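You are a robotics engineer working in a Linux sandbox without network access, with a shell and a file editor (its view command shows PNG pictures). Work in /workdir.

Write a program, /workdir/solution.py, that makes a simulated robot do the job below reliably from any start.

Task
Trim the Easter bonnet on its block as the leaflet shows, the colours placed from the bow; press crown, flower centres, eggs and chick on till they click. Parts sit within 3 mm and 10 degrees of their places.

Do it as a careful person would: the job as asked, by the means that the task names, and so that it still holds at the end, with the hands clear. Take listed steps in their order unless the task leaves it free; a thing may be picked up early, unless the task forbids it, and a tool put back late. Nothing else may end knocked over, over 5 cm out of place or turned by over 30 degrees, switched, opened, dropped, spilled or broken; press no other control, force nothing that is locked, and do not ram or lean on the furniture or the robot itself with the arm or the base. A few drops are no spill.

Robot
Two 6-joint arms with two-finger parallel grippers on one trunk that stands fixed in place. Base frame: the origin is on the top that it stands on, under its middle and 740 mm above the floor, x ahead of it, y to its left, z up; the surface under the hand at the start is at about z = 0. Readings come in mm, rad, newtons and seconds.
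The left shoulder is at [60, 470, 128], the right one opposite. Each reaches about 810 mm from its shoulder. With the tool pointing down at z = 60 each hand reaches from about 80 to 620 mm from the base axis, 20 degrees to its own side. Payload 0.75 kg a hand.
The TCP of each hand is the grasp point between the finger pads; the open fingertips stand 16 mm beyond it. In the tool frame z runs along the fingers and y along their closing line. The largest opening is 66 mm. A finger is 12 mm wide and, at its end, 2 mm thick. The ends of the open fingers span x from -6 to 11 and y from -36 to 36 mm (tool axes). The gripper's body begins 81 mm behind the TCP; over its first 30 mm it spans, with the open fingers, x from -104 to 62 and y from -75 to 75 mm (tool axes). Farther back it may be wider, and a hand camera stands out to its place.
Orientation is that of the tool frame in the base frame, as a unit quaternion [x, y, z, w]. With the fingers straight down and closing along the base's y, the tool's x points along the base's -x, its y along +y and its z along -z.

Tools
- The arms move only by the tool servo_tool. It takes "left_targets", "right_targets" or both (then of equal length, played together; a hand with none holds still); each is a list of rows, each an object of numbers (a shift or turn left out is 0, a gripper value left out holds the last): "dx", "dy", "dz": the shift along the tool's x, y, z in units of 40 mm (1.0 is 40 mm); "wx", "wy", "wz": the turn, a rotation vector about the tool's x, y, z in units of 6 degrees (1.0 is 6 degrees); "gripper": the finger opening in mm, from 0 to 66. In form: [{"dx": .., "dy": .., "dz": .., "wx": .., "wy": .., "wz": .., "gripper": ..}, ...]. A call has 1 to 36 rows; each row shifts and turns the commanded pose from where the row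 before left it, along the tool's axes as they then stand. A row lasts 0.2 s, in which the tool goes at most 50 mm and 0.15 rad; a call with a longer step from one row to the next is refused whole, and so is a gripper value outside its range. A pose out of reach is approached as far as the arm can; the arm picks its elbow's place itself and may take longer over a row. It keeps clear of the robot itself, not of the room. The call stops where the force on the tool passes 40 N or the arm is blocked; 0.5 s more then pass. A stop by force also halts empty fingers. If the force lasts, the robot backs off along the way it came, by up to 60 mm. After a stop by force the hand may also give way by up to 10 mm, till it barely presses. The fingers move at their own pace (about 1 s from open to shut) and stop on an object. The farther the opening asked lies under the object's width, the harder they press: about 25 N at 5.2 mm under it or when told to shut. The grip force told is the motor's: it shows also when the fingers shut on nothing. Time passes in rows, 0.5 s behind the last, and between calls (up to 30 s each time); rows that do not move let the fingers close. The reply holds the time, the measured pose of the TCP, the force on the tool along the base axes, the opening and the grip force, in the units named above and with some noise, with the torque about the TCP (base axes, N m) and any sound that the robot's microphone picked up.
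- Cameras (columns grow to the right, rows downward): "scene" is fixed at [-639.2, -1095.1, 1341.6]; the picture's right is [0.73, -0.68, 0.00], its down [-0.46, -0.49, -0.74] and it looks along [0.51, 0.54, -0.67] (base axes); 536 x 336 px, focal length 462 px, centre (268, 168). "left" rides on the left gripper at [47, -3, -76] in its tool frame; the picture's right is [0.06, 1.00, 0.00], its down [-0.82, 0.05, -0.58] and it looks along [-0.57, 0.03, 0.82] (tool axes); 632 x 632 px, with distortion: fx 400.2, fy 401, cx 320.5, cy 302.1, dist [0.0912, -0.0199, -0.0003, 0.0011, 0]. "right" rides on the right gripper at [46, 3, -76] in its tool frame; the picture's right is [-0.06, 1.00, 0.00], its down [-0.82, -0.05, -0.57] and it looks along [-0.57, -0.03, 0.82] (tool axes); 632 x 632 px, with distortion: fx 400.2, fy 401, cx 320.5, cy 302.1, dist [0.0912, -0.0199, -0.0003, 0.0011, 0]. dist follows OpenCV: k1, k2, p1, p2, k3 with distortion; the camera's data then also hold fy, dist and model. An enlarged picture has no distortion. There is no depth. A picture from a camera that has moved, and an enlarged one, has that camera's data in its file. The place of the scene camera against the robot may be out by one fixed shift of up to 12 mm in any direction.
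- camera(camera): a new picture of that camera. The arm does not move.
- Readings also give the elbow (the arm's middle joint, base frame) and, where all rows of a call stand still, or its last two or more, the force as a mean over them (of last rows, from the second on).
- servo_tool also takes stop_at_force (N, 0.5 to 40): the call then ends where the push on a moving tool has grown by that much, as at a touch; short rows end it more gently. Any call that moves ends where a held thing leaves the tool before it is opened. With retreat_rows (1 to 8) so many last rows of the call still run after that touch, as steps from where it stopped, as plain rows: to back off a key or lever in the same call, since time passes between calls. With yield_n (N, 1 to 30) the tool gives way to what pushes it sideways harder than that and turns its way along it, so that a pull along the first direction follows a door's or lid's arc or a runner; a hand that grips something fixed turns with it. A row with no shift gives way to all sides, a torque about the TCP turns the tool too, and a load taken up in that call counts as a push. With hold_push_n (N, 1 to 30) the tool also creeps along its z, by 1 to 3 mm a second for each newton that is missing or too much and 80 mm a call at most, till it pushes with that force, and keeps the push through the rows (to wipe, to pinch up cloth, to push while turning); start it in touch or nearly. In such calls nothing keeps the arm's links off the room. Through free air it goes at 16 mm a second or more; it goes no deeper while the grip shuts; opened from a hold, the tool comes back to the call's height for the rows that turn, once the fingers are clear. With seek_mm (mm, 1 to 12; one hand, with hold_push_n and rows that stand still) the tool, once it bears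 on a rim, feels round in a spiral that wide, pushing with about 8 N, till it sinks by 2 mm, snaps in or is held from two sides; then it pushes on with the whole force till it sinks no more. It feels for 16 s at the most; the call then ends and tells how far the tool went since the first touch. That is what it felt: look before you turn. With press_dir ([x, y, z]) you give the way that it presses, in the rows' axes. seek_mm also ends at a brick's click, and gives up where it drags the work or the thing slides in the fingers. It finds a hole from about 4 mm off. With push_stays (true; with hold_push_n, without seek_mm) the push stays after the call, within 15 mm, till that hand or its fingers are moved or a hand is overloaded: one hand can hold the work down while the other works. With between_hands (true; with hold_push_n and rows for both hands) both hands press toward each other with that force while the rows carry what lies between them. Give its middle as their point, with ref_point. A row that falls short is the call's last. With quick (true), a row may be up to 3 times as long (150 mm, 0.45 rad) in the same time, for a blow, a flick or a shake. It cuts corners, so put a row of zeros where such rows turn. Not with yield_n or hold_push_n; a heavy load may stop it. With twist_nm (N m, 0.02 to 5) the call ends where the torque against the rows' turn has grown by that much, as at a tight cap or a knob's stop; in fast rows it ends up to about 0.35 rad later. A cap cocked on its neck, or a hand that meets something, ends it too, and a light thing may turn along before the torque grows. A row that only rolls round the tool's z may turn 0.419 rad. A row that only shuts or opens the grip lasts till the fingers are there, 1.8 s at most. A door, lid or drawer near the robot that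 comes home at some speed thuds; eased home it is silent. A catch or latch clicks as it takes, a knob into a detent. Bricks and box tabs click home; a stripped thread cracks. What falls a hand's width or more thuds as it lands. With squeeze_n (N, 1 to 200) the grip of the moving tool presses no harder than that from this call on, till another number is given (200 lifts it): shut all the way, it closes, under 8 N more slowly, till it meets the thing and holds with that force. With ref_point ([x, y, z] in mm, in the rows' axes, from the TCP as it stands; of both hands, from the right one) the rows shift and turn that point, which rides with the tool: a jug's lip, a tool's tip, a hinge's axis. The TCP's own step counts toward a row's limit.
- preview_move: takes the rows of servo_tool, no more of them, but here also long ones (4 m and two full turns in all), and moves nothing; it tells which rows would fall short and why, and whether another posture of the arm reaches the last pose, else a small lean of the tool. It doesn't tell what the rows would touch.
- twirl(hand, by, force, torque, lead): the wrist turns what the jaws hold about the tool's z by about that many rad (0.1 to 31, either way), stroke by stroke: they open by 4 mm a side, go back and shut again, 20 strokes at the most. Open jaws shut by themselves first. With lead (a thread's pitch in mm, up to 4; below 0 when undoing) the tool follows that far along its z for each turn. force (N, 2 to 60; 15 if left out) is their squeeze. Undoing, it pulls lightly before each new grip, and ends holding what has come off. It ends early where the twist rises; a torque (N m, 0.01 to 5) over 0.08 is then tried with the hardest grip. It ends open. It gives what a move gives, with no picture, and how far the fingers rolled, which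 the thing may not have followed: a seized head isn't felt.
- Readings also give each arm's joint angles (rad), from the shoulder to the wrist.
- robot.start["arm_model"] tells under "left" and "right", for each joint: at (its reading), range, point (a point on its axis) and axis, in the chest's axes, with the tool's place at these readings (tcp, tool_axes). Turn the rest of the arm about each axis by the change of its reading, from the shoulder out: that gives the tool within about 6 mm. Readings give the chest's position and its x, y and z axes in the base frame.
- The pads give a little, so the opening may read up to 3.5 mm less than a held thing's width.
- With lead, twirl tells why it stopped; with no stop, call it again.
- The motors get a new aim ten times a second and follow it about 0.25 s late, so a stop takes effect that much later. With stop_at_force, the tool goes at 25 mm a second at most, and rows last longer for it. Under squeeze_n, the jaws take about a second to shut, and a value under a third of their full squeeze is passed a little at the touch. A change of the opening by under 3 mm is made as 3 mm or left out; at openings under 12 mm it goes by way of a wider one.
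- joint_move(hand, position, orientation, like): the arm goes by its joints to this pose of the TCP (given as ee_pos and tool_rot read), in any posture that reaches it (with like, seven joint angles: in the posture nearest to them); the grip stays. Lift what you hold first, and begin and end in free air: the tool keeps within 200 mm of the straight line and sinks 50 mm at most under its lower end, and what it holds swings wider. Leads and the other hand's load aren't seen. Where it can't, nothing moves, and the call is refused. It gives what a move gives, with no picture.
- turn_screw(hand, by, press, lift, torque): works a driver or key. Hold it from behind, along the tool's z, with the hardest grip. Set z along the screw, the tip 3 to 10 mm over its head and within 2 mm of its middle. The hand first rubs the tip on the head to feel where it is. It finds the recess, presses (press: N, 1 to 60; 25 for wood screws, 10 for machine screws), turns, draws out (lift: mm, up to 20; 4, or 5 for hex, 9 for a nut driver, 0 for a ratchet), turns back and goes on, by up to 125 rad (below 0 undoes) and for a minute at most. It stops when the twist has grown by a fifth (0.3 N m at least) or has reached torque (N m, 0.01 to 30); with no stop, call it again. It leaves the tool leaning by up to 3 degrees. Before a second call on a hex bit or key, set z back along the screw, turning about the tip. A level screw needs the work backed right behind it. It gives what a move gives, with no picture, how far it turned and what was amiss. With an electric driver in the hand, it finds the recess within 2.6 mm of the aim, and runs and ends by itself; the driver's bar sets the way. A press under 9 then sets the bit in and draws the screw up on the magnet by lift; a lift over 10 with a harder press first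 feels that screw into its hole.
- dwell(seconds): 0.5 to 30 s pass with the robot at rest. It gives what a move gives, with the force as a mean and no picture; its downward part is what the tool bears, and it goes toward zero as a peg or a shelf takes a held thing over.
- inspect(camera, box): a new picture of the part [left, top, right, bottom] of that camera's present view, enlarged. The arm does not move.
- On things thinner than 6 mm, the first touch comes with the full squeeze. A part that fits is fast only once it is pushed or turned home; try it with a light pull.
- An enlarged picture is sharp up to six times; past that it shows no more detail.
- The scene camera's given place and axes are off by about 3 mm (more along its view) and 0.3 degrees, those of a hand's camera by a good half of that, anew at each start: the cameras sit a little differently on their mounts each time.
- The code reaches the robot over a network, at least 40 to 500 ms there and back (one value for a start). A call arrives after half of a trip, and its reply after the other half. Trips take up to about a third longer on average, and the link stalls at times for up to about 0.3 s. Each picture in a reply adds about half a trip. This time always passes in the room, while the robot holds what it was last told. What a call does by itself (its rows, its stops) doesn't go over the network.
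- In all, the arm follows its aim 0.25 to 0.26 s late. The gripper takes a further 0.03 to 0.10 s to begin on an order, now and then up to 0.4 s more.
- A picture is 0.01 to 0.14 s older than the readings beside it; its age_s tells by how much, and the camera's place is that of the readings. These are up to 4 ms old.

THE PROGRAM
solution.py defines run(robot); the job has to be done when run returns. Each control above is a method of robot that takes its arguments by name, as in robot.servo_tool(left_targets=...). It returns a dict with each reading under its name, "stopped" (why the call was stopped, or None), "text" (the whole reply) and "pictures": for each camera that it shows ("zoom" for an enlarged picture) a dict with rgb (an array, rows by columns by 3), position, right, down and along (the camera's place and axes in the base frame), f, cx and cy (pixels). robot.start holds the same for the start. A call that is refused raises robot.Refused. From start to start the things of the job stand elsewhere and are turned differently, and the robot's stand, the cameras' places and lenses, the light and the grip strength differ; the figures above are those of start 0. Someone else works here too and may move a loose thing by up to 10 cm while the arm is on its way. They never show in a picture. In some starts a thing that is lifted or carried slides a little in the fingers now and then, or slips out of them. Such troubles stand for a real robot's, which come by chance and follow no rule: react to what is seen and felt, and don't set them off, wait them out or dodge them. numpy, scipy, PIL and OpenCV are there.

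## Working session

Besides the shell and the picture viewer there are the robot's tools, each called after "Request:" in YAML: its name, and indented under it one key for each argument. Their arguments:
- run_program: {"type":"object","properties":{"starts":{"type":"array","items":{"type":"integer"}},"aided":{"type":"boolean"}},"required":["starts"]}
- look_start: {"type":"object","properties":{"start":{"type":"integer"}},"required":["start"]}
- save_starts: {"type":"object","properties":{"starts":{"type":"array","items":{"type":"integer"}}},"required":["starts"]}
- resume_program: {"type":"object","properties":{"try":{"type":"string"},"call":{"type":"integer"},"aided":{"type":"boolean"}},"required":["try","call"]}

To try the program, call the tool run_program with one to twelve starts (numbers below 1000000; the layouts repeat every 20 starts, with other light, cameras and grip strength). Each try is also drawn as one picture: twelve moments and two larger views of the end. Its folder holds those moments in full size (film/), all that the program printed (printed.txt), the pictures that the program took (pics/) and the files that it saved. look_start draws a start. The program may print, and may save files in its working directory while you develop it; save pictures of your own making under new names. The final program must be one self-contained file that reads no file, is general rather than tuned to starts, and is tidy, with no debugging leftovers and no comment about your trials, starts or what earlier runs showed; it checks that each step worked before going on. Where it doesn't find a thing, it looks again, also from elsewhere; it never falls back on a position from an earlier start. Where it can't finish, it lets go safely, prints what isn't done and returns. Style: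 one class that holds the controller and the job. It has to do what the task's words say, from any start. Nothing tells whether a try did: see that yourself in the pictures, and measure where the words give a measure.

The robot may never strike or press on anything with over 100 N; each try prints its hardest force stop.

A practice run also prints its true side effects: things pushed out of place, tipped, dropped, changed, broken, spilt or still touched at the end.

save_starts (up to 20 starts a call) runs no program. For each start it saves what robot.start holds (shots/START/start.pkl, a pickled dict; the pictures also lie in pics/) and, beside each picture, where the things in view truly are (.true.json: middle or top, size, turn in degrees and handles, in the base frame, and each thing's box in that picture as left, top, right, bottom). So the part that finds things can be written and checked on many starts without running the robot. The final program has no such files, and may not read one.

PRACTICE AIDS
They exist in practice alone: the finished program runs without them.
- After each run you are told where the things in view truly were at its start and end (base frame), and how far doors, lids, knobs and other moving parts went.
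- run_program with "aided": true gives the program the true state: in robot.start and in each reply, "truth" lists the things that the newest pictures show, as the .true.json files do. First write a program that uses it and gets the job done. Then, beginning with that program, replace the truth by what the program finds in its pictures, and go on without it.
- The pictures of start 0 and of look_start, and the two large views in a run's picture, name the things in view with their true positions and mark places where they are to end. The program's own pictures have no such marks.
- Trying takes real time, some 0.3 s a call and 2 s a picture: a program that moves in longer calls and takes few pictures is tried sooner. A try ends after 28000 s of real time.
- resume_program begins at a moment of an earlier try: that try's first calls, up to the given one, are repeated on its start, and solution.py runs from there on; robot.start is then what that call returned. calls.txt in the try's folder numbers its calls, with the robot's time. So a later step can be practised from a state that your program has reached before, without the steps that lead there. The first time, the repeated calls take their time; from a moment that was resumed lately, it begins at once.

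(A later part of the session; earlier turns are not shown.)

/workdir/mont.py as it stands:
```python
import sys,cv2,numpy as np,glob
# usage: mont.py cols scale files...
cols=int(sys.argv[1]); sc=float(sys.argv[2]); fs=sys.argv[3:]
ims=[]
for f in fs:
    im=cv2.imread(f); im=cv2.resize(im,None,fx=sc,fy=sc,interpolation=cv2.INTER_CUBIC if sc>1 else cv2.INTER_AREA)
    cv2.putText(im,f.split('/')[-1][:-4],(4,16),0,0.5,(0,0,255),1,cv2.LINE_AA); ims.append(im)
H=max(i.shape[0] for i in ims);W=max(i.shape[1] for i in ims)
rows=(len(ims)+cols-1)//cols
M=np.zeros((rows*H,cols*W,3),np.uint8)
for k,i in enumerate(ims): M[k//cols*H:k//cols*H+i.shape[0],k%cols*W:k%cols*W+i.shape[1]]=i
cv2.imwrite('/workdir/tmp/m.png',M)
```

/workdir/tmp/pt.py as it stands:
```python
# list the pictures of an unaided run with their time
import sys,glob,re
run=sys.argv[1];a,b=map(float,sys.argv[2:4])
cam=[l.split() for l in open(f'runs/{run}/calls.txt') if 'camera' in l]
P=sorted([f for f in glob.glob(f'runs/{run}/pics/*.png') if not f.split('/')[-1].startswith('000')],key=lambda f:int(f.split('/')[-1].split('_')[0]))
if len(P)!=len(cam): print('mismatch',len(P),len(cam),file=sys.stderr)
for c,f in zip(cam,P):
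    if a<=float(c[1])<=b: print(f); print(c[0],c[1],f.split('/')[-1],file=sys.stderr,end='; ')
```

Request:
run_program:
  starts: [224,225,226,227,228,229,230,231,232,233,238,239]

```text
start 224: the program ran to its end; ended at 2644 s after 1282 calls; force stops 0; side effects: none; picture: runs/082_start224/film.png
truly, at the start (base frame, mm): wooden hat block middle [332.0, 36.0, 34.0], turned -90.0 degrees; bonnet brim middle [200.0, 257.0, 13.0], turned -99.0 degrees; lilac hatband middle [484.0, 205.0, 7.0], turned 79.0 degrees; yarn nest middle [377.0, 357.0, 7.0], turned 118.0 degrees; felt leaf ring middle [331.0, -112.0, 6.0], turned -102.0 degrees; large pink flower middle [63.0, -131.0, 9.0], turned -43.0 degrees; small purple flower middle [285.0, -260.0, 9.0], turned -68.0 degrees; felt leaf ring middle [212.0, -219.0, 6.0], turned -93.0 degrees; large lilac flower middle [190.0, -38.0, 9.0], turned -82.0 degrees; small white flower middle [398.0, -329.0, 9.0], turned 76.0 degrees; felt leaf ring middle [124.0, -332.0, 6.0], turned 143.0 degrees; large purple flower middle [354.0, -215.0, 9.0], turned 102.0 degrees; small pink flower middle [410.0, -137.0, 9.0], turned -87.0 degrees; bonnet crown middle [468.0, 93.0, 26.0], turned -100.0 degrees; felt chick middle [375.0, 176.0, 12.0], turned -3.0 degrees; flower centre middle [524.0, -98.0, 8.0], turned 6.0 degrees
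truly, at the end (base frame, mm): bonnet brim middle [332.0, 37.0, 53.0], turned -103.0 degrees; lilac hatband middle [331.0, 37.0, 50.0], turned 85.0 degrees; yarn nest middle [332.0, 37.0, 86.0], turned 123.0 degrees; felt leaf ring middle [397.0, 44.0, 49.0], turned -105.0 degrees; large pink flower middle [305.0, -25.0, 55.0], turned -133.0 degrees; small purple flower middle [305.0, -24.0, 58.0], turned -43.0 degrees; felt leaf ring middle [305.0, -24.0, 49.0], turned -99.0 degrees; large lilac flower middle [396.0, 45.0, 55.0], turned -74.0 degrees; small white flower middle [397.0, 45.0, 58.0], turned -164.0 degrees; felt leaf ring middle [292.0, 90.0, 49.0], turned 17.0 degrees; large purple flower middle [291.0, 89.0, 55.0], turned 168.0 degrees; small pink flower middle [291.0, 89.0, 58.0], turned -103.0 degrees; bonnet crown middle [332.0, 37.0, 69.0], turned -99.0 degrees; felt chick middle [332.0, 37.0, 103.0], turned -103.0 degrees; flower centre middle [292.0, 89.0, 65.0], turned 100.0 degrees; blue felt egg middle [266.0, 28.0, 60.0], turned -75.0 degrees

start 225: the program ran to its end; ended at 2516 s after 1216 calls; force stops 0; side effects: none; picture: runs/082_start225/film.png
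truly, at the start (base frame, mm): wooden hat block middle [326.0, 137.0, 34.0], turned -91.0 degrees; bonnet brim middle [318.0, 331.0, 13.0], turned -89.0 degrees; lilac hatband middle [499.0, 308.0, 7.0], turned -87.0 degrees; yarn nest middle [477.0, 383.0, 7.0], turned -7.0 degrees; felt leaf ring middle [247.0, -21.0, 6.0], turned -92.0 degrees; large pink flower middle [190.0, -278.0, 9.0], turned 78.0 degrees; small purple flower middle [327.0, -263.0, 9.0], turned 88.0 degrees; felt leaf ring middle [115.0, -38.0, 6.0], turned -55.0 degrees; large lilac flower middle [111.0, 87.0, 9.0], turned -179.0 degrees; small white flower middle [340.0, -163.0, 9.0], turned 163.0 degrees; felt leaf ring middle [253.0, -178.0, 6.0], turned -56.0 degrees; large purple flower middle [356.0, 3.0, 9.0], turned 4.0 degrees; small pink flower middle [357.0, -65.0, 9.0], turned 16.0 degrees; bonnet crown middle [474.0, 211.0, 26.0], turned -78.0 degrees; felt chick middle [339.0, 482.0, 12.0], turned 99.0 degrees; flower centre middle [419.0, -187.0, 8.0], turned -96.0 degrees
truly, at the end (base frame, mm): bonnet brim middle [327.0, 136.0, 53.0], turned -93.0 degrees; lilac hatband middle [327.0, 137.0, 50.0], turned -17.0 degrees; yarn nest middle [327.0, 136.0, 86.0], turned -6.0 degrees; felt leaf ring middle [313.0, 72.0, 49.0], turned -90.0 degrees; large pink flower middle [313.0, 72.0, 55.0], turned 122.0 degrees; small purple flower middle [313.0, 71.0, 58.0], turned -33.0 degrees; felt leaf ring middle [390.0, 156.0, 49.0], turned -32.0 degrees; large lilac flower middle [390.0, 156.0, 55.0], turned 178.0 degrees; small white flower middle [390.0, 156.0, 58.0], turned 146.0 degrees; felt leaf ring middle [278.0, 180.0, 49.0], turned -93.0 degrees; large purple flower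 middle [279.0, 180.0, 55.0], turned 58.0 degrees; small pink flower middle [278.0, 180.0, 58.0], turned -33.0 degrees; bonnet crown middle [327.0, 136.0, 69.0], turned -81.0 degrees; felt chick middle [327.0, 136.0, 103.0], turned -92.0 degrees; flower centre middle [313.0, 72.0, 65.0], turned -63.0 degrees; blue felt egg middle [264.0, 116.0, 60.0], turned 63.0 degrees

start 226: the program ran to its end; ended at 2659 s after 1134 calls; force stops 0; side effects: none; picture: runs/082_start226/film.png
truly, at the start (base frame, mm): wooden hat block middle [349.0, 139.0, 34.0], turned -91.0 degrees; bonnet brim middle [287.0, 353.0, 13.0], turned -82.0 degrees; lilac hatband middle [465.0, 303.0, 7.0], turned -100.0 degrees; yarn nest middle [463.0, 429.0, 7.0], turned -148.0 degrees; felt leaf ring middle [107.0, -204.0, 6.0], turned 101.0 degrees; large pink flower middle [275.0, -89.0, 9.0], turned -86.0 degrees; small purple flower middle [352.0, -124.0, 9.0], turned -12.0 degrees; felt leaf ring middle [184.0, -49.0, 6.0], turned 91.0 degrees; large lilac flower middle [197.0, -145.0, 9.0], turned -41.0 degrees; small white flower middle [425.0, 17.0, 9.0], turned -60.0 degrees; felt leaf ring middle [214.0, 72.0, 6.0], turned -89.0 degrees; large purple flower middle [340.0, -8.0, 9.0], turned -47.0 degrees; small pink flower middle [423.0, -81.0, 9.0], turned 56.0 degrees; bonnet crown middle [487.0, 210.0, 26.0], turned -91.0 degrees; felt chick middle [358.0, 551.0, 12.0], turned -15.0 degrees; flower centre middle [482.0, -3.0, 18.0], turned 111.0 degrees
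truly, at the end (base frame, mm): bonnet brim middle [349.0, 139.0, 53.0], turned -72.0 degrees; lilac hatband middle [349.0, 140.0, 50.0], turned -95.0 degrees; yarn nest middle [349.0, 139.0, 86.0], turned -145.0 degrees; felt leaf ring middle [287.0, 164.0, 49.0], turned 49.0 degrees; large pink flower middle [358.0, 74.0, 55.0], turned -101.0 degrees; small purple flower middle [358.0, 74.0, 58.0], turned -12.0 degrees; felt leaf ring middle [401.0, 180.0, 49.0], turned 108.0 degrees; large lilac flower middle [401.0, 180.0, 55.0], turned -102.0 degrees; small white flower middle [401.0, 180.0, 58.0], turned -12.0 degrees; felt leaf ring middle [358.0, 74.0, 49.0], turned -71.0 degrees; large purple flower middle [288.0, 164.0, 55.0], turned 19.0 degrees; small pink flower middle [288.0, 164.0, 58.0], turned 108.0 degrees; bonnet crown middle [349.0, 139.0, 69.0], turned -87.0 degrees; felt chick middle [349.0, 139.0, 103.0], turned -72.0 degrees; flower centre middle [288.0, 164.0, 65.0], turned 95.0 degrees; blue felt egg middle [297.0, 99.0, 60.0], turned -106.0 degrees

start 227: the program ran to its end; ended at 1757 s after 650 calls; force stops 0; side effects: none; picture: runs/082_start227/film.png
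truly, at the start (base frame, mm): wooden hat block middle [314.0, 230.0, 34.0], turned -83.0 degrees; bonnet brim middle [323.0, 438.0, 13.0], turned -90.0 degrees; lilac hatband middle [470.0, 384.0, 7.0], turned -81.0 degrees; yarn nest middle [480.0, 549.0, 7.0], turned 39.0 degrees; felt leaf ring middle [114.0, 221.0, 6.0], turned 14.0 degrees; large pink flower middle [264.0, 3.0, 9.0], turned 0.0 degrees; small purple flower middle [483.0, -136.0, 9.0], turned 30.0 degrees; felt leaf ring middle [391.0, -82.0, 6.0], turned 10.0 degrees; large lilac flower middle [260.0, -109.0, 9.0], turned -164.0 degrees; small white flower middle [173.0, 325.0, 9.0], turned -93.0 degrees; felt leaf ring middle [169.0, -37.0, 6.0], turned -67.0 degrees; large purple flower middle [341.0, 54.0, 9.0], turned -53.0 degrees; small pink flower middle [137.0, 62.0, 9.0], turned -26.0 degrees; bonnet crown middle [473.0, 292.0, 26.0], turned -62.0 degrees; felt chick middle [245.0, 610.0, 12.0], turned 42.0 degrees; flower centre middle [481.0, 394.0, 11.0], turned -160.0 degrees
truly, at the end (base frame, mm): wooden hat block middle [318.0, 228.0, 34.0], turned -83.0 degrees; bonnet brim middle [397.0, 272.0, 48.0], turned -43.0 degrees; lilac hatband middle [396.0, 272.0, 45.0], turned -35.0 degrees; felt leaf ring middle [437.0, 219.0, 39.0], turned 79.0 degrees; large pink flower middle [264.0, 3.0, 9.0], turned 0.0 degrees; small purple flower middle [483.0, -136.0, 9.0], turned 30.0 degrees; felt leaf ring middle [468.0, 319.0, 11.0], turned -161.0 degrees; large lilac flower middle [260.0, -109.0, 9.0], turned -164.0 degrees; small white flower middle [173.0, 325.0, 9.0], turned -93.0 degrees; felt leaf ring middle [416.0, 332.0, 26.0], turned 16.0 degrees; large purple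 flower middle [341.0, 54.0, 9.0], turned -53.0 degrees; small pink flower middle [137.0, 62.0, 9.0], turned -26.0 degrees; bonnet crown middle [402.0, 274.0, 63.0], turned -20.0 degrees; felt chick middle [245.0, 610.0, 12.0], turned 42.0 degrees; flower centre middle [484.0, 387.0, 8.0], turned -90.0 degrees; blue felt egg middle [372.0, -168.0, 12.0], turned -69.0 degrees
Not done: the green leaf isn't in its place.
Not done: the pink large isn't in its place.
Not done: the lilac large isn't in its place.
Not done: the purple large isn't in its place.
Not done: the purple small isn't in its place.
Not done: the white small isn't in its place.
Not done: the pink small isn't in its place.
Not done: the gold centre isn't in its place.
Not done: the gold centre isn't in its place.
Not done: the gold centre isn't in its place.
Not done: the blue egg isn't in its place.
Not done: the orange egg isn't in its place.
Not done: the lime egg isn't in its place.
Not done: the brown nest isn't in its place.
Not done: the gold chick isn't in its place.
Not done: the pink flower isn't in its place.
Not done: the lilac flower isn't in its place.
Not done: the purple flower isn't in its place.

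start 228: the program ran to its end; ended at 2282 s after 1095 calls; force stops 0; side effects: none; picture: runs/082_start228/film.png
truly, at the start (base frame, mm): wooden hat block middle [312.0, 245.0, 34.0], turned -91.0 degrees; bonnet brim middle [330.0, 454.0, 13.0], turned -93.0 degrees; lilac hatband middle [491.0, 397.0, 7.0], turned -178.0 degrees; yarn nest middle [249.0, 622.0, 7.0], turned 163.0 degrees; felt leaf ring middle [242.0, 95.0, 6.0], turned -102.0 degrees; large pink flower middle [378.0, -7.0, 9.0], turned -124.0 degrees; small purple flower middle [397.0, -88.0, 9.0], turned 156.0 degrees; felt leaf ring middle [250.0, -21.0, 6.0], turned -93.0 degrees; large lilac flower middle [304.0, -163.0, 9.0], turned -173.0 degrees; small white flower middle [119.0, 51.0, 9.0], turned -133.0 degrees; felt leaf ring middle [109.0, -83.0, 6.0], turned 54.0 degrees; large purple flower middle [329.0, 109.0, 9.0], turned 92.0 degrees; small pink flower middle [576.0, -123.0, 9.0], turned 71.0 degrees; bonnet crown middle [486.0, 554.0, 26.0], turned 75.0 degrees; felt chick middle [501.0, 630.0, 12.0], turned -89.0 degrees; flower centre middle [522.0, 154.0, 8.0], turned -47.0 degrees
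truly, at the end (base frame, mm): wooden hat block middle [312.0, 245.0, 34.0], turned -91.0 degrees; bonnet brim middle [311.0, 245.0, 53.0], turned -89.0 degrees; lilac hatband middle [311.0, 246.0, 50.0], turned -178.0 degrees; yarn nest middle [312.0, 245.0, 86.0], turned 161.0 degrees; felt leaf ring middle [301.0, 180.0, 49.0], turned -89.0 degrees; large pink flower middle [302.0, 180.0, 55.0], turned -119.0 degrees; small purple flower middle [301.0, 181.0, 58.0], turned -148.0 degrees; felt leaf ring middle [373.0, 270.0, 49.0], turned -87.0 degrees; large lilac flower middle [373.0, 270.0, 55.0], turned -178.0 degrees; small white flower middle [373.0, 270.0, 58.0], turned -149.0 degrees; felt leaf ring middle [260.0, 287.0, 49.0], turned -29.0 degrees; large purple flower middle [260.0, 286.0, 55.0], turned 121.0 degrees; small pink flower middle [260.0, 286.0, 58.0], turned 91.0 degrees; bonnet crown middle [311.0, 245.0, 69.0], turned 80.0 degrees; felt chick middle [311.0, 245.0, 103.0], turned -87.0 degrees; flower centre middle [260.0, 286.0, 65.0], turned -78.0 degrees

start 229: the program ran to its end; ended at 2406 s after 1168 calls; force stops 0; side effects: none; picture: runs/082_start229/film.png
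truly, at the start (base frame, mm): wooden hat block middle [319.0, 23.0, 34.0], turned -96.0 degrees; bonnet brim middle [151.0, 236.0, 13.0], turned 172.0 degrees; lilac hatband middle [321.0, 207.0, 7.0], turned 48.0 degrees; yarn nest middle [426.0, 386.0, 7.0], turned 77.0 degrees; felt leaf ring middle [144.0, 66.0, 6.0], turned -104.0 degrees; large pink flower middle [44.0, -112.0, 9.0], turned -96.0 degrees; small purple flower middle [206.0, -276.0, 9.0], turned 21.0 degrees; felt leaf ring middle [102.0, -30.0, 6.0], turned 88.0 degrees; large lilac flower middle [390.0, -233.0, 9.0], turned -32.0 degrees; small white flower middle [278.0, -256.0, 9.0], turned -132.0 degrees; felt leaf ring middle [234.0, -361.0, 6.0], turned 33.0 degrees; large purple flower middle [358.0, -125.0, 9.0], turned 80.0 degrees; small pink flower middle [336.0, -362.0, 9.0], turned -37.0 degrees; bonnet crown middle [487.0, 83.0, 26.0], turned -83.0 degrees; felt chick middle [376.0, 470.0, 12.0], turned 122.0 degrees; flower centre middle [499.0, 292.0, 8.0], turned -49.0 degrees
truly, at the end (base frame, mm): bonnet brim middle [320.0, 24.0, 53.0], turned 176.0 degrees; lilac hatband middle [319.0, 24.0, 50.0], turned 49.0 degrees; yarn nest middle [320.0, 23.0, 86.0], turned 77.0 degrees; felt leaf ring middle [255.0, 40.0, 49.0], turned -123.0 degrees; large pink flower middle [256.0, 40.0, 55.0], turned -151.0 degrees; small purple flower middle [255.0, 40.0, 58.0], turned 118.0 degrees; felt leaf ring middle [366.0, 72.0, 49.0], turned 177.0 degrees; large lilac flower middle [338.0, -40.0, 55.0], turned -35.0 degrees; small white flower middle [338.0, -40.0, 58.0], turned -125.0 degrees; felt leaf ring middle [338.0, -40.0, 49.0], turned 56.0 degrees; large purple flower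 middle [365.0, 71.0, 55.0], turned 24.0 degrees; small pink flower middle [365.0, 71.0, 58.0], turned 55.0 degrees; bonnet crown middle [320.0, 24.0, 69.0], turned -74.0 degrees; felt chick middle [320.0, 24.0, 103.0], turned 179.0 degrees; flower centre middle [255.0, 39.0, 65.0], turned 59.0 degrees; blue felt egg middle [301.0, 87.0, 60.0], turned -109.0 degrees

start 230: the program ran to its end; ended at 2820 s after 1258 calls; force stops 0; side effects: none; picture: runs/082_start230/film.png
truly, at the start (base frame, mm): wooden hat block middle [302.0, 232.0, 34.0], turned -85.0 degrees; bonnet brim middle [242.0, 445.0, 13.0], turned -88.0 degrees; lilac hatband middle [439.0, 558.0, 7.0], turned 172.0 degrees; yarn nest middle [347.0, 622.0, 7.0], turned -145.0 degrees; felt leaf ring middle [251.0, 82.0, 6.0], turned -81.0 degrees; large pink flower middle [568.0, -129.0, 9.0], turned 168.0 degrees; small purple flower middle [249.0, -193.0, 9.0], turned -143.0 degrees; felt leaf ring middle [412.0, 16.0, 6.0], turned 43.0 degrees; large lilac flower middle [142.0, 51.0, 9.0], turned -5.0 degrees; small white flower middle [425.0, 193.0, 9.0], turned -23.0 degrees; felt leaf ring middle [319.0, -79.0, 6.0], turned -92.0 degrees; large purple flower middle [412.0, -81.0, 9.0], turned -77.0 degrees; small pink flower middle [400.0, -168.0, 9.0], turned 36.0 degrees; bonnet crown middle [488.0, 287.0, 26.0], turned 119.0 degrees; felt chick middle [441.0, 643.0, 12.0], turned -159.0 degrees; flower centre middle [499.0, 198.0, 23.0], turned -91.0 degrees
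truly, at the end (base frame, mm): bonnet brim middle [304.0, 232.0, 53.0], turned -44.0 degrees; lilac hatband middle [304.0, 232.0, 50.0], turned -127.0 degrees; yarn nest middle [303.0, 231.0, 86.0], turned -149.0 degrees; felt leaf ring middle [342.0, 178.0, 49.0], turned -46.0 degrees; large pink flower middle [342.0, 178.0, 55.0], turned -136.0 degrees; small purple flower middle [342.0, 178.0, 58.0], turned 134.0 degrees; felt leaf ring middle [331.0, 292.0, 49.0], turned -44.0 degrees; large lilac flower middle [331.0, 292.0, 55.0], turned 46.0 degrees; small white flower middle [331.0, 292.0, 58.0], turned 16.0 degrees; felt leaf ring middle [238.0, 225.0, 49.0], turned 15.0 degrees; large purple flower middle [238.0, 225.0, 55.0], turned -75.0 degrees; small pink flower middle [238.0, 225.0, 58.0], turned -165.0 degrees; bonnet crown middle [304.0, 232.0, 69.0], turned 118.0 degrees; felt chick middle [304.0, 232.0, 103.0], turned -47.0 degrees; flower centre middle [343.0, 178.0, 65.0], turned -92.0 degrees; blue felt egg middle [277.0, 171.0, 60.0], turned -32.0 degrees

start 231: the program ran to its end; ended at 2490 s after 1214 calls; force stops 0; side effects: none; picture: runs/082_start231/film.png
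truly, at the start (base frame, mm): wooden hat block middle [326.0, 161.0, 34.0], turned -78.0 degrees; bonnet brim middle [278.0, 387.0, 13.0], turned 106.0 degrees; lilac hatband middle [468.0, 339.0, 7.0], turned -83.0 degrees; yarn nest middle [454.0, 430.0, 7.0], turned -106.0 degrees; felt leaf ring middle [251.0, -5.0, 6.0], turned -95.0 degrees; large pink flower middle [325.0, -214.0, 9.0], turned 152.0 degrees; small purple flower middle [543.0, -270.0, 9.0], turned -13.0 degrees; felt leaf ring middle [256.0, -106.0, 6.0], turned -102.0 degrees; large lilac flower middle [460.0, -253.0, 9.0], turned 108.0 degrees; small white flower middle [169.0, 143.0, 9.0], turned -172.0 degrees; felt leaf ring middle [123.0, -227.0, 6.0], turned 52.0 degrees; large purple flower middle [340.0, -20.0, 9.0], turned -58.0 degrees; small pink flower middle [95.0, 103.0, 9.0], turned 111.0 degrees; bonnet crown middle [471.0, 208.0, 26.0], turned -108.0 degrees; felt chick middle [474.0, 499.0, 12.0], turned -84.0 degrees; flower centre middle [491.0, 137.0, 8.0], turned 29.0 degrees
truly, at the end (base frame, mm): bonnet brim middle [327.0, 161.0, 53.0], turned 112.0 degrees; lilac hatband middle [327.0, 162.0, 50.0], turned -18.0 degrees; yarn nest middle [327.0, 162.0, 86.0], turned -99.0 degrees; felt leaf ring middle [312.0, 226.0, 49.0], turned -67.0 degrees; large pink flower middle [313.0, 226.0, 55.0], turned 143.0 degrees; small purple flower middle [313.0, 226.0, 58.0], turned -7.0 degrees; felt leaf ring middle [390.0, 142.0, 49.0], turned 174.0 degrees; large lilac flower middle [278.0, 117.0, 55.0], turned -155.0 degrees; small white flower middle [278.0, 117.0, 58.0], turned 173.0 degrees; felt leaf ring middle [278.0, 117.0, 49.0], turned -8.0 degrees; large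 purple flower middle [390.0, 142.0, 55.0], turned 143.0 degrees; small pink flower middle [390.0, 142.0, 58.0], turned 113.0 degrees; bonnet crown middle [327.0, 161.0, 69.0], turned -100.0 degrees; felt chick middle [327.0, 161.0, 103.0], turned 112.0 degrees; flower centre middle [390.0, 142.0, 65.0], turned 67.0 degrees; blue felt egg middle [375.0, 206.0, 60.0], turned -52.0 degrees

start 232: the program ran to its end; ended at 2501 s after 1172 calls; force stops 0; side effects: none; picture: runs/082_start232/film.png
truly, at the start (base frame, mm): wooden hat block middle [294.0, 90.0, 34.0], turned -90.0 degrees; bonnet brim middle [257.0, 284.0, 13.0], turned -92.0 degrees; lilac hatband middle [434.0, 192.0, 7.0], turned 64.0 degrees; yarn nest middle [420.0, 369.0, 7.0], turned -42.0 degrees; felt leaf ring middle [134.0, -44.0, 6.0], turned -111.0 degrees; large pink flower middle [272.0, -43.0, 9.0], turned -93.0 degrees; small purple flower middle [418.0, -343.0, 9.0], turned 4.0 degrees; felt leaf ring middle [203.0, -138.0, 6.0], turned -73.0 degrees; large lilac flower middle [40.0, -263.0, 9.0], turned -89.0 degrees; small white flower middle [-16.0, -102.0, 9.0], turned -118.0 degrees; felt leaf ring middle [215.0, -276.0, 6.0], turned -56.0 degrees; large purple flower middle [151.0, 95.0, 9.0], turned 63.0 degrees; small pink flower middle [435.0, -245.0, 9.0], turned -159.0 degrees; bonnet crown middle [263.0, 449.0, 26.0], turned -109.0 degrees; felt chick middle [362.0, 463.0, 12.0], turned -146.0 degrees; flower centre middle [487.0, 54.0, 8.0], turned 4.0 degrees
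truly, at the end (base frame, mm): bonnet brim middle [294.0, 89.0, 53.0], turned -92.0 degrees; lilac hatband middle [294.0, 89.0, 50.0], turned 62.0 degrees; yarn nest middle [294.0, 89.0, 86.0], turned -47.0 degrees; felt leaf ring middle [357.0, 109.0, 49.0], turned -92.0 degrees; large pink flower middle [280.0, 25.0, 55.0], turned -64.0 degrees; small purple flower middle [280.0, 25.0, 58.0], turned 87.0 degrees; felt leaf ring middle [280.0, 25.0, 49.0], turned -92.0 degrees; large lilac flower middle [357.0, 109.0, 55.0], turned -122.0 degrees; small white flower middle [357.0, 109.0, 58.0], turned 147.0 degrees; felt leaf ring middle [245.0, 134.0, 49.0], turned -153.0 degrees; large purple flower middle [245.0, 134.0, 55.0], turned 58.0 degrees; small pink flower middle [245.0, 134.0, 58.0], turned -151.0 degrees; bonnet crown middle [294.0, 89.0, 69.0], turned -107.0 degrees; felt chick middle [294.0, 89.0, 103.0], turned -94.0 degrees; flower centre middle [245.0, 133.0, 65.0], turned -61.0 degrees; blue felt egg middle [231.0, 69.0, 60.0], turned -19.0 degrees

start 233: the program ran to its end; ended at 2661 s after 1229 calls; force stops 0; side effects: none; picture: runs/082_start233/film.png
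truly, at the start (base frame, mm): wooden hat block middle [301.0, 47.0, 34.0], turned -85.0 degrees; bonnet brim middle [241.0, 282.0, 13.0], turned -115.0 degrees; lilac hatband middle [488.0, 205.0, 7.0], turned -81.0 degrees; yarn nest middle [419.0, 308.0, 7.0], turned -63.0 degrees; felt leaf ring middle [343.0, -140.0, 6.0], turned -82.0 degrees; large pink flower middle [118.0, -146.0, 9.0], turned 91.0 degrees; small purple flower middle [424.0, -250.0, 9.0], turned -141.0 degrees; felt leaf ring middle [245.0, -209.0, 6.0], turned -68.0 degrees; large lilac flower middle [349.0, -281.0, 9.0], turned -67.0 degrees; small white flower middle [130.0, -44.0, 9.0], turned -16.0 degrees; felt leaf ring middle [141.0, -304.0, 6.0], turned -47.0 degrees; large purple flower middle [132.0, 42.0, 9.0], turned 38.0 degrees; small pink flower middle [423.0, -179.0, 9.0], turned -34.0 degrees; bonnet crown middle [430.0, 111.0, 26.0], turned -91.0 degrees; felt chick middle [447.0, 389.0, 12.0], turned 75.0 degrees; flower centre middle [504.0, 52.0, 8.0], turned 119.0 degrees
truly, at the end (base frame, mm): bonnet brim middle [302.0, 48.0, 53.0], turned -119.0 degrees; lilac hatband middle [302.0, 48.0, 50.0], turned -89.0 degrees; yarn nest middle [302.0, 47.0, 86.0], turned -61.0 degrees; felt leaf ring middle [260.0, -4.0, 49.0], turned -59.0 degrees; large pink flower middle [260.0, -3.0, 55.0], turned 91.0 degrees; small purple flower middle [260.0, -4.0, 58.0], turned -119.0 degrees; felt leaf ring middle [368.0, 37.0, 49.0], turned -179.0 degrees; large lilac flower middle [368.0, 37.0, 55.0], turned 30.0 degrees; small white flower middle [367.0, 37.0, 58.0], turned 2.0 degrees; felt leaf ring middle [279.0, 109.0, 49.0], turned -179.0 degrees; large purple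 flower middle [278.0, 109.0, 55.0], turned -33.0 degrees; small pink flower middle [279.0, 109.0, 58.0], turned -62.0 degrees; bonnet crown middle [302.0, 48.0, 69.0], turned -96.0 degrees; felt chick middle [302.0, 48.0, 103.0], turned -118.0 degrees; flower centre middle [367.0, 37.0, 65.0], turned 173.0 degrees; blue felt egg middle [237.0, 58.0, 60.0], turned -29.0 degrees

start 238: the program ran to its end; ended at 3111 s after 1482 calls; force stops 0; side effects: none; picture: runs/082_start238/film.png
truly, at the start (base frame, mm): wooden hat block middle [314.0, 238.0, 34.0], turned -99.0 degrees; bonnet brim middle [307.0, 466.0, 13.0], turned -95.0 degrees; yarn nest middle [439.0, 609.0, 7.0], turned -178.0 degrees; felt leaf ring middle [245.0, 77.0, 6.0], turned -83.0 degrees; large pink flower middle [365.0, -64.0, 9.0], turned -107.0 degrees; small purple flower middle [173.0, -7.0, 9.0], turned -152.0 degrees; felt leaf ring middle [239.0, -189.0, 6.0], turned -179.0 degrees; large lilac flower middle [382.0, -141.0, 9.0], turned -165.0 degrees; small white flower middle [114.0, 133.0, 9.0], turned 16.0 degrees; felt leaf ring middle [160.0, -78.0, 6.0], turned 102.0 degrees; large purple flower middle [345.0, 98.0, 9.0], turned -40.0 degrees; small pink flower middle [363.0, 23.0, 9.0], turned -171.0 degrees; bonnet crown middle [466.0, 285.0, 26.0], turned 154.0 degrees; felt chick middle [391.0, 680.0, 12.0], turned 12.0 degrees; blue felt egg middle [256.0, 9.0, 12.0], turned -159.0 degrees; flower centre middle [476.0, -40.0, 18.0], turned -5.0 degrees
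truly, at the end (base frame, mm): wooden hat block middle [314.0, 238.0, 34.0], turned -100.0 degrees; bonnet brim middle [313.0, 239.0, 53.0], turned -90.0 degrees; lilac hatband middle [313.0, 239.0, 50.0], turned -120.0 degrees; yarn nest middle [312.0, 239.0, 86.0], turned -169.0 degrees; felt leaf ring middle [301.0, 175.0, 49.0], turned -89.0 degrees; large pink flower middle [302.0, 174.0, 55.0], turned 2.0 degrees; small purple flower middle [302.0, 174.0, 58.0], turned -147.0 degrees; felt leaf ring middle [375.0, 262.0, 49.0], turned -89.0 degrees; large lilac flower middle [375.0, 262.0, 55.0], turned 179.0 degrees; small white flower middle [375.0, 262.0, 58.0], turned 28.0 degrees; felt leaf ring middle [262.0, 282.0, 49.0], turned -29.0 degrees; large purple flower middle [262.0, 282.0, 55.0], turned 0.0 degrees; small pink flower middle [262.0, 281.0, 58.0], turned -151.0 degrees; bonnet crown middle [313.0, 239.0, 69.0], turned 152.0 degrees; felt chick middle [313.0, 239.0, 103.0], turned -89.0 degrees; flower centre middle [302.0, 174.0, 65.0], turned -122.0 degrees

start 239: the program ran to its end; ended at 2728 s after 1141 calls; force stops 0; side effects: none; picture: runs/082_start239/film.png
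truly, at the start (base frame, mm): wooden hat block middle [333.0, -16.0, 34.0], turned -81.0 degrees; bonnet brim middle [218.0, 228.0, 13.0], turned 5.0 degrees; lilac hatband middle [483.0, 159.0, 7.0], turned -91.0 degrees; yarn nest middle [394.0, 301.0, 7.0], turned -82.0 degrees; felt leaf ring middle [182.0, -58.0, 6.0], turned -89.0 degrees; large pink flower middle [109.0, -155.0, 9.0], turned 96.0 degrees; small purple flower middle [399.0, -254.0, 9.0], turned 54.0 degrees; felt leaf ring middle [254.0, -227.0, 6.0], turned 174.0 degrees; large lilac flower middle [322.0, -382.0, 9.0], turned 99.0 degrees; small white flower middle [340.0, -168.0, 9.0], turned -61.0 degrees; large purple flower middle [475.0, -427.0, 9.0], turned -34.0 degrees; small pink flower middle [479.0, -351.0, 9.0], turned -26.0 degrees; bonnet crown middle [399.0, 135.0, 26.0], turned -79.0 degrees; felt chick middle [417.0, 209.0, 12.0], turned -48.0 degrees; flower centre middle [322.0, -223.0, 8.0], turned 21.0 degrees; blue felt egg middle [293.0, -250.0, 12.0], turned 18.0 degrees
truly, at the end (base frame, mm): wooden hat block middle [334.0, -15.0, 34.0], turned -81.0 degrees; bonnet brim middle [333.0, -14.0, 53.0], turned 123.0 degrees; lilac hatband middle [333.0, -15.0, 50.0], turned -106.0 degrees; yarn nest middle [334.0, -15.0, 86.0], turned 26.0 degrees; felt leaf ring middle [307.0, 46.0, 49.0], turned -177.0 degrees; large pink flower middle [307.0, 46.0, 55.0], turned 33.0 degrees; small purple flower middle [307.0, 46.0, 58.0], turned 4.0 degrees; felt leaf ring middle [293.0, -67.0, 49.0], turned 63.0 degrees; large lilac flower middle [293.0, -67.0, 55.0], turned 93.0 degrees; small white flower middle [293.0, -67.0, 58.0], turned -57.0 degrees; felt leaf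 ring middle [398.0, -23.0, 49.0], turned -117.0 degrees; large purple flower middle [398.0, -23.0, 55.0], turned 33.0 degrees; small pink flower middle [398.0, -23.0, 58.0], turned -57.0 degrees; bonnet crown middle [333.0, -14.0, 69.0], turned -139.0 degrees; felt chick middle [333.0, -14.0, 103.0], turned 127.0 degrees; flower centre middle [399.0, -23.0, 65.0], turned 78.0 degrees
```

```bash
cd /workdir && python mont.py 9 0.28 $(python tmp/pt.py 082_start227 380 900)
```

```text
156 380.7 188_left.png; 158 384.9 190_left.png; 160 393.1 192_left.png; 163 404.8 196_left.png; 166 409.1 199_left.png; 169 413.3 202_left.png; 172 418.9 205_left.png; 174 425.2 208_left.png; 177 429.8 211_left.png; 185 444.7 219_left.png; 190 453.6 225_left.png; 192 461.8 227_left.png; 198 474.1 234_left.png; 202 479.4 238_left.png; 205 485.7 241_left.png; 207 494.6 243_left.png; 210 499.1 246_left.png; 216 510.5 253_left.png; 222 520.6 259_left.png; 224 528.5 262_left.png; 231 543.5 269_left.png; 237 551.1 275_left.png; 242 560.6 281_left.png; 244 569.2 283_left.png; 254 588.3 294_left.png; 258 595.2 298_left.png; 262 600.4 302_left.png; 265 605.8 305_left.png; 273 626.2 314_left.png; 275 630.5 316_left.png; 277 638.7 318_left.png; 279 646.8 320_left.png; 283 653.5 325_left.png; 286 658.7 328_left.png; 294 678.1 336_left.png; 296 680.8 338_left.png; 303 698.9 346_left.png; 305 702.1 348_left.png; 307 708.6 350_left.png; 310 721.8 353_left.png; 314 728.5 358_left.png; 317 733.8 361_left.png; 320 745.3 364_left.png; 322 753.3 366_left.png; 324 763.9 368_left.png; 327 767.9 372_left.png; 334 779.6 379_left.png; 338 793.8 383_left.png; 341 805.7 387_left.png; 344 819.8 390_left.png; 349 829.0 395_left.png; 353 835.7 399_left.png; 357 848.8 404_left.png; 360 860.4 407_left.png; 362 871.4 409_left.png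; 368 883.4 415_left.png; 372 890.0 419_left.png; 
```

View /workdir/tmp/m.png

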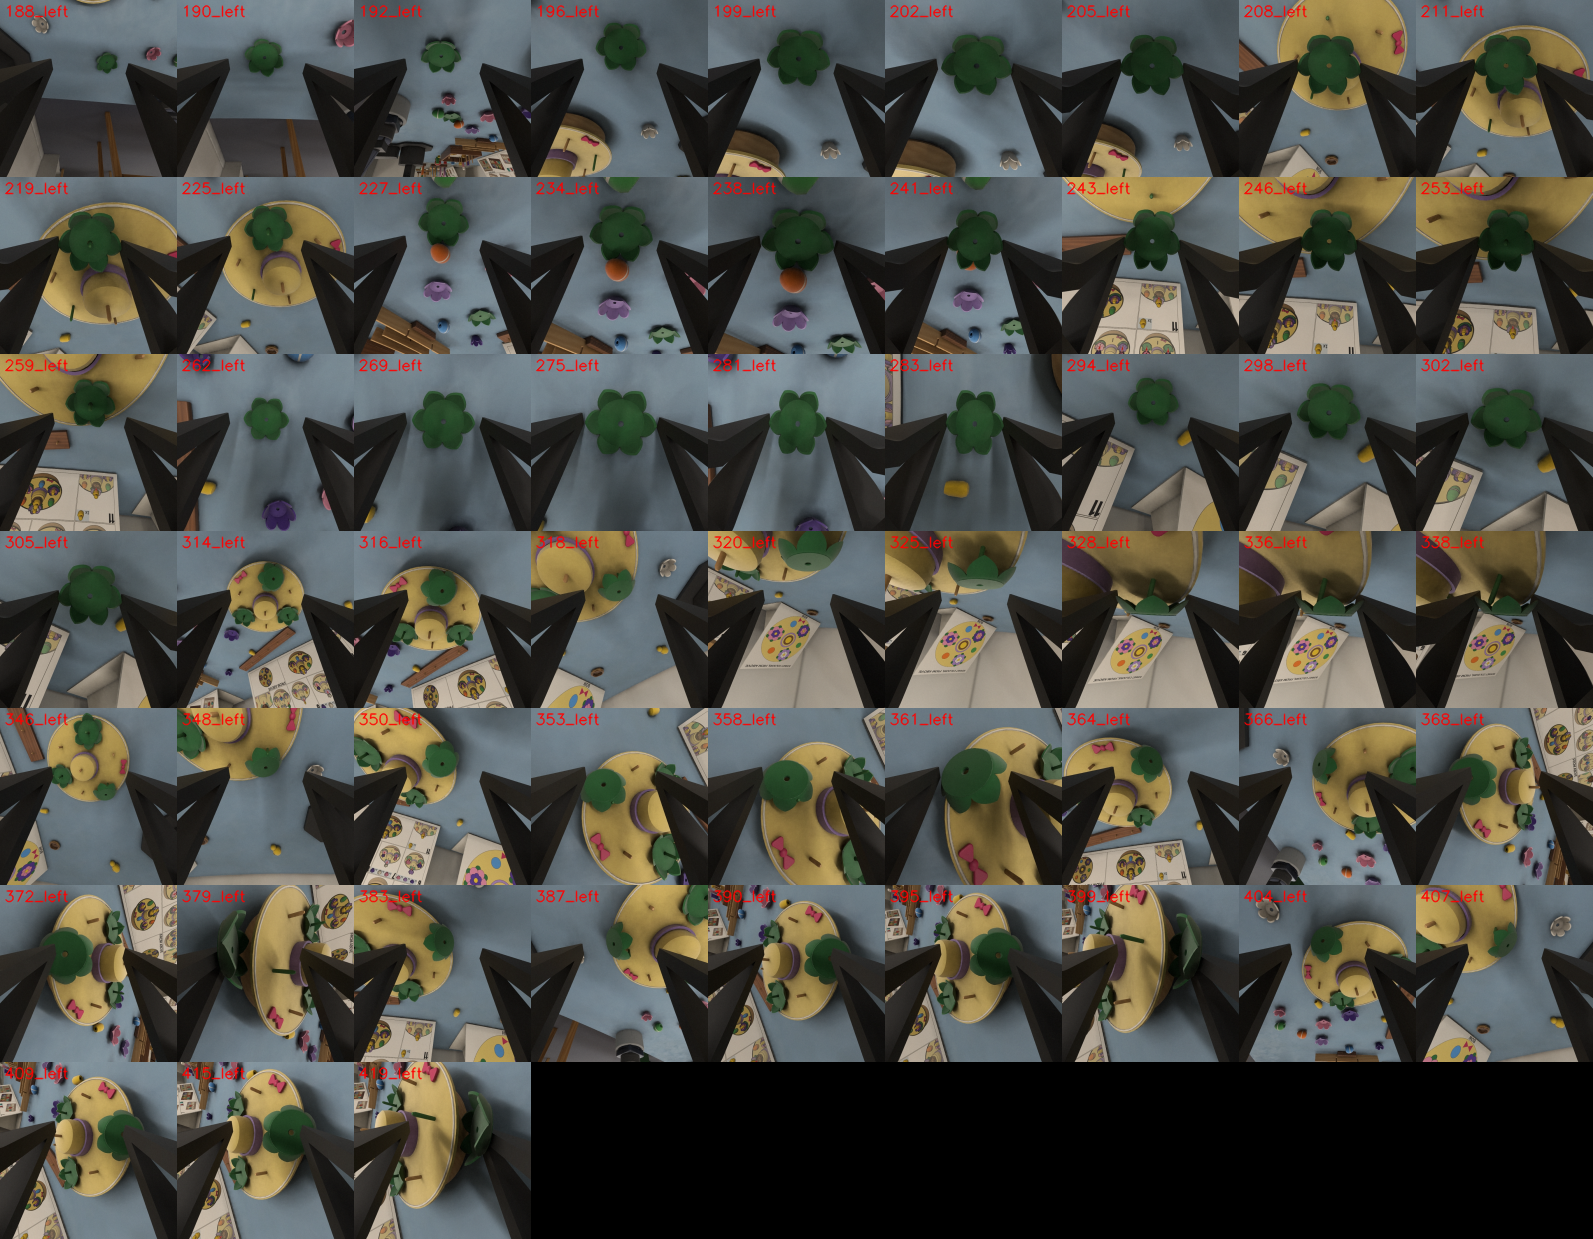

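```bash
cd /workdir && python mont.py 8 0.31 $(python tmp/pt.py 082_start227 890 1330)
```

```text
372 890.0 419_left.png; 376 903.3 424_left.png; 378 909.8 426_left.png; 380 919.0 428_left.png; 383 922.9 431_left.png; 386 928.8 434_left.png; 388 936.1 436_left.png; 390 938.8 438_left.png; 397 956.4 446_left.png; 399 959.8 448_left.png; 402 971.4 451_left.png; 405 982.6 454_left.png; 409 989.8 458_left.png; 412 993.9 461_left.png; 416 1001.8 466_left.png; 423 1016.0 473_left.png; 425 1020.0 475_left.png; 427 1028.1 477_left.png; 429 1034.9 479_left.png; 434 1044.1 484_left.png; 438 1050.7 488_left.png; 443 1066.6 494_left.png; 446 1078.4 497_left.png; 448 1087.2 499_left.png; 451 1091.8 502_left.png; 454 1096.2 505_left.png; 457 1105.6 508_left.png; 460 1117.3 512_left.png; 463 1134.9 515_left.png; 468 1144.8 520_left.png; 471 1148.9 523_left.png; 477 1161.0 529_left.png; 480 1178.1 533_left.png; 483 1183.0 536_left.png; 485 1190.1 538_left.png; 495 1211.7 548_left.png; 498 1223.4 551_left.png; 500 1228.7 553_left.png; 502 1236.9 555_left.png; 504 1244.5 558_left.png; 506 1248.3 560_left.png; 509 1259.9 563_left.png; 511 1266.5 565_left.png; 514 1281.2 568_left.png; 517 1292.9 571_left.png; 520 1300.6 574_left.png; 523 1315.2 578_left.png; 525 1320.6 580_left.png; 
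```

View /workdir/tmp/m.png

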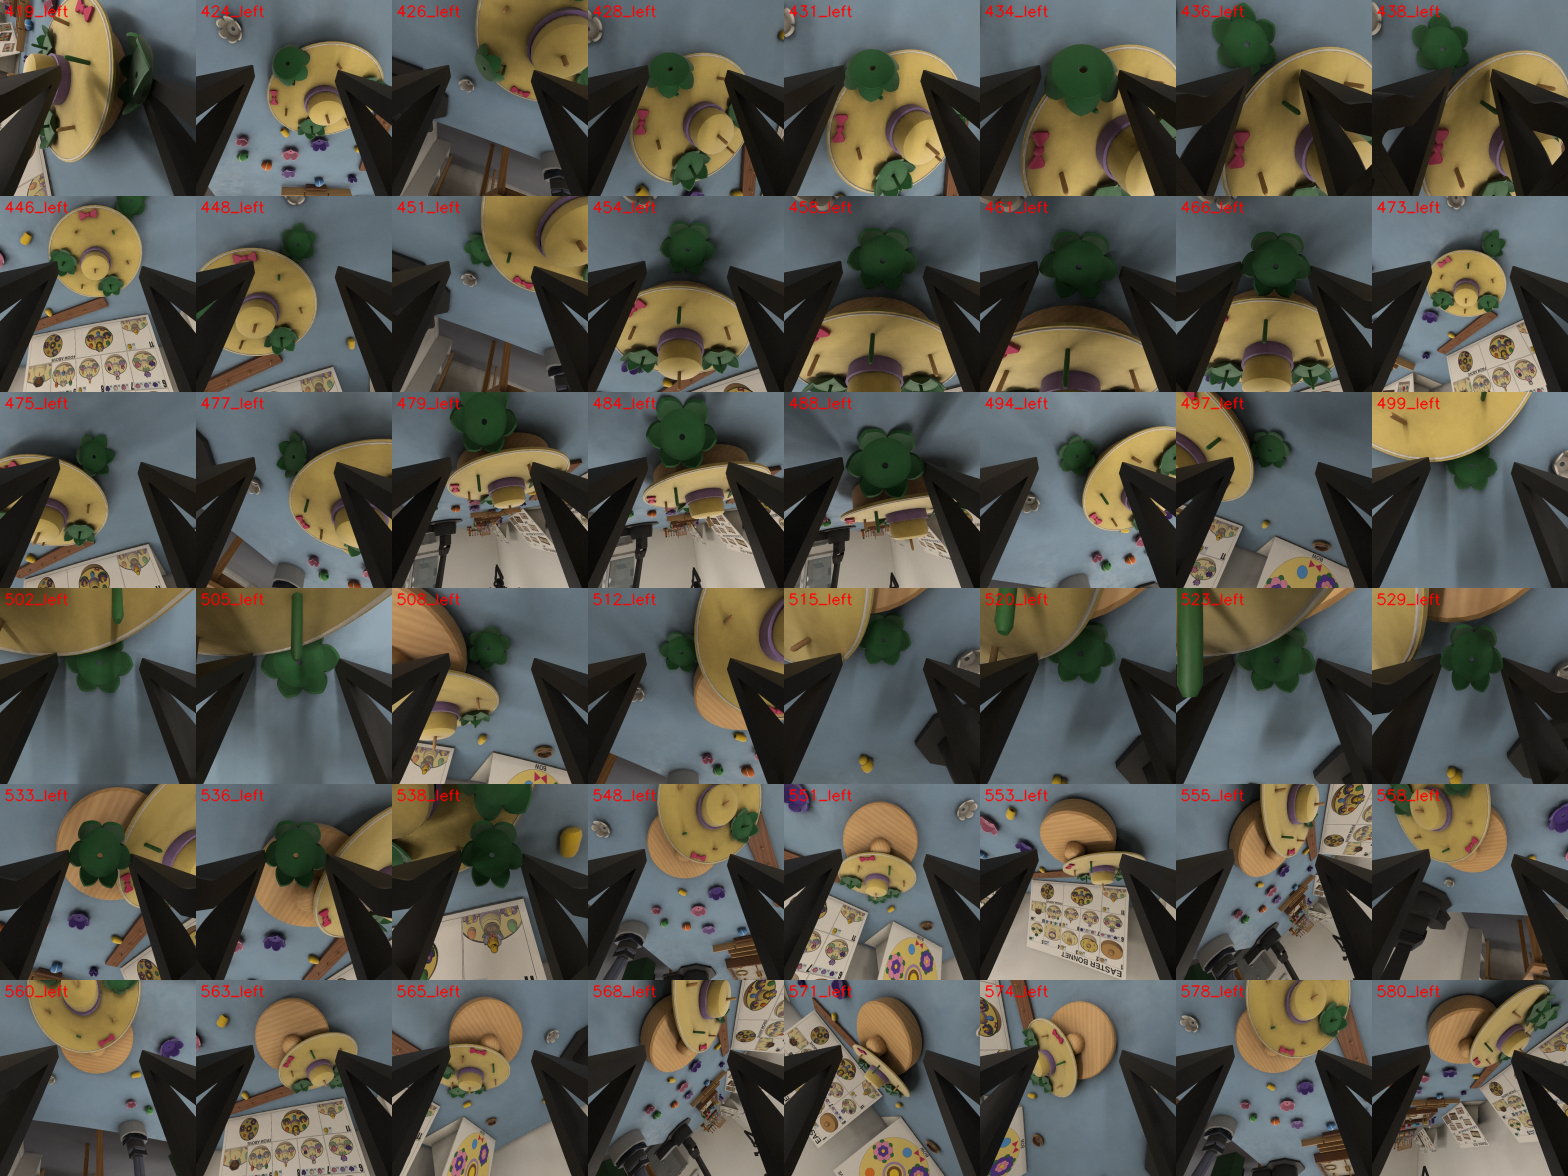

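```bash
cd /workdir && cmp solution.py old/solution_082.py && echo same && wc -l solution.py && ls runs | grep '^082' && ls runs/082_start226 runs/082_start226/film
```

```text
same
2178 solution.py
082_start224
082_start225
082_start226
082_start227
082_start228
082_start229
082_start230
082_start231
082_start232
082_start233
082_start238
082_start239
runs/082_start226:
calls.txt
film
film.png
pics
printed.txt
solution.py

runs/082_start226/film:
00_0s.png
01_59s.png
02_123s.png
03_234s.png
04_381s.png
05_590s.png
06_952s.png
07_1177s.png
08_1456s.png
09_1798s.png
10_2222s.png
11_2659s.png
```

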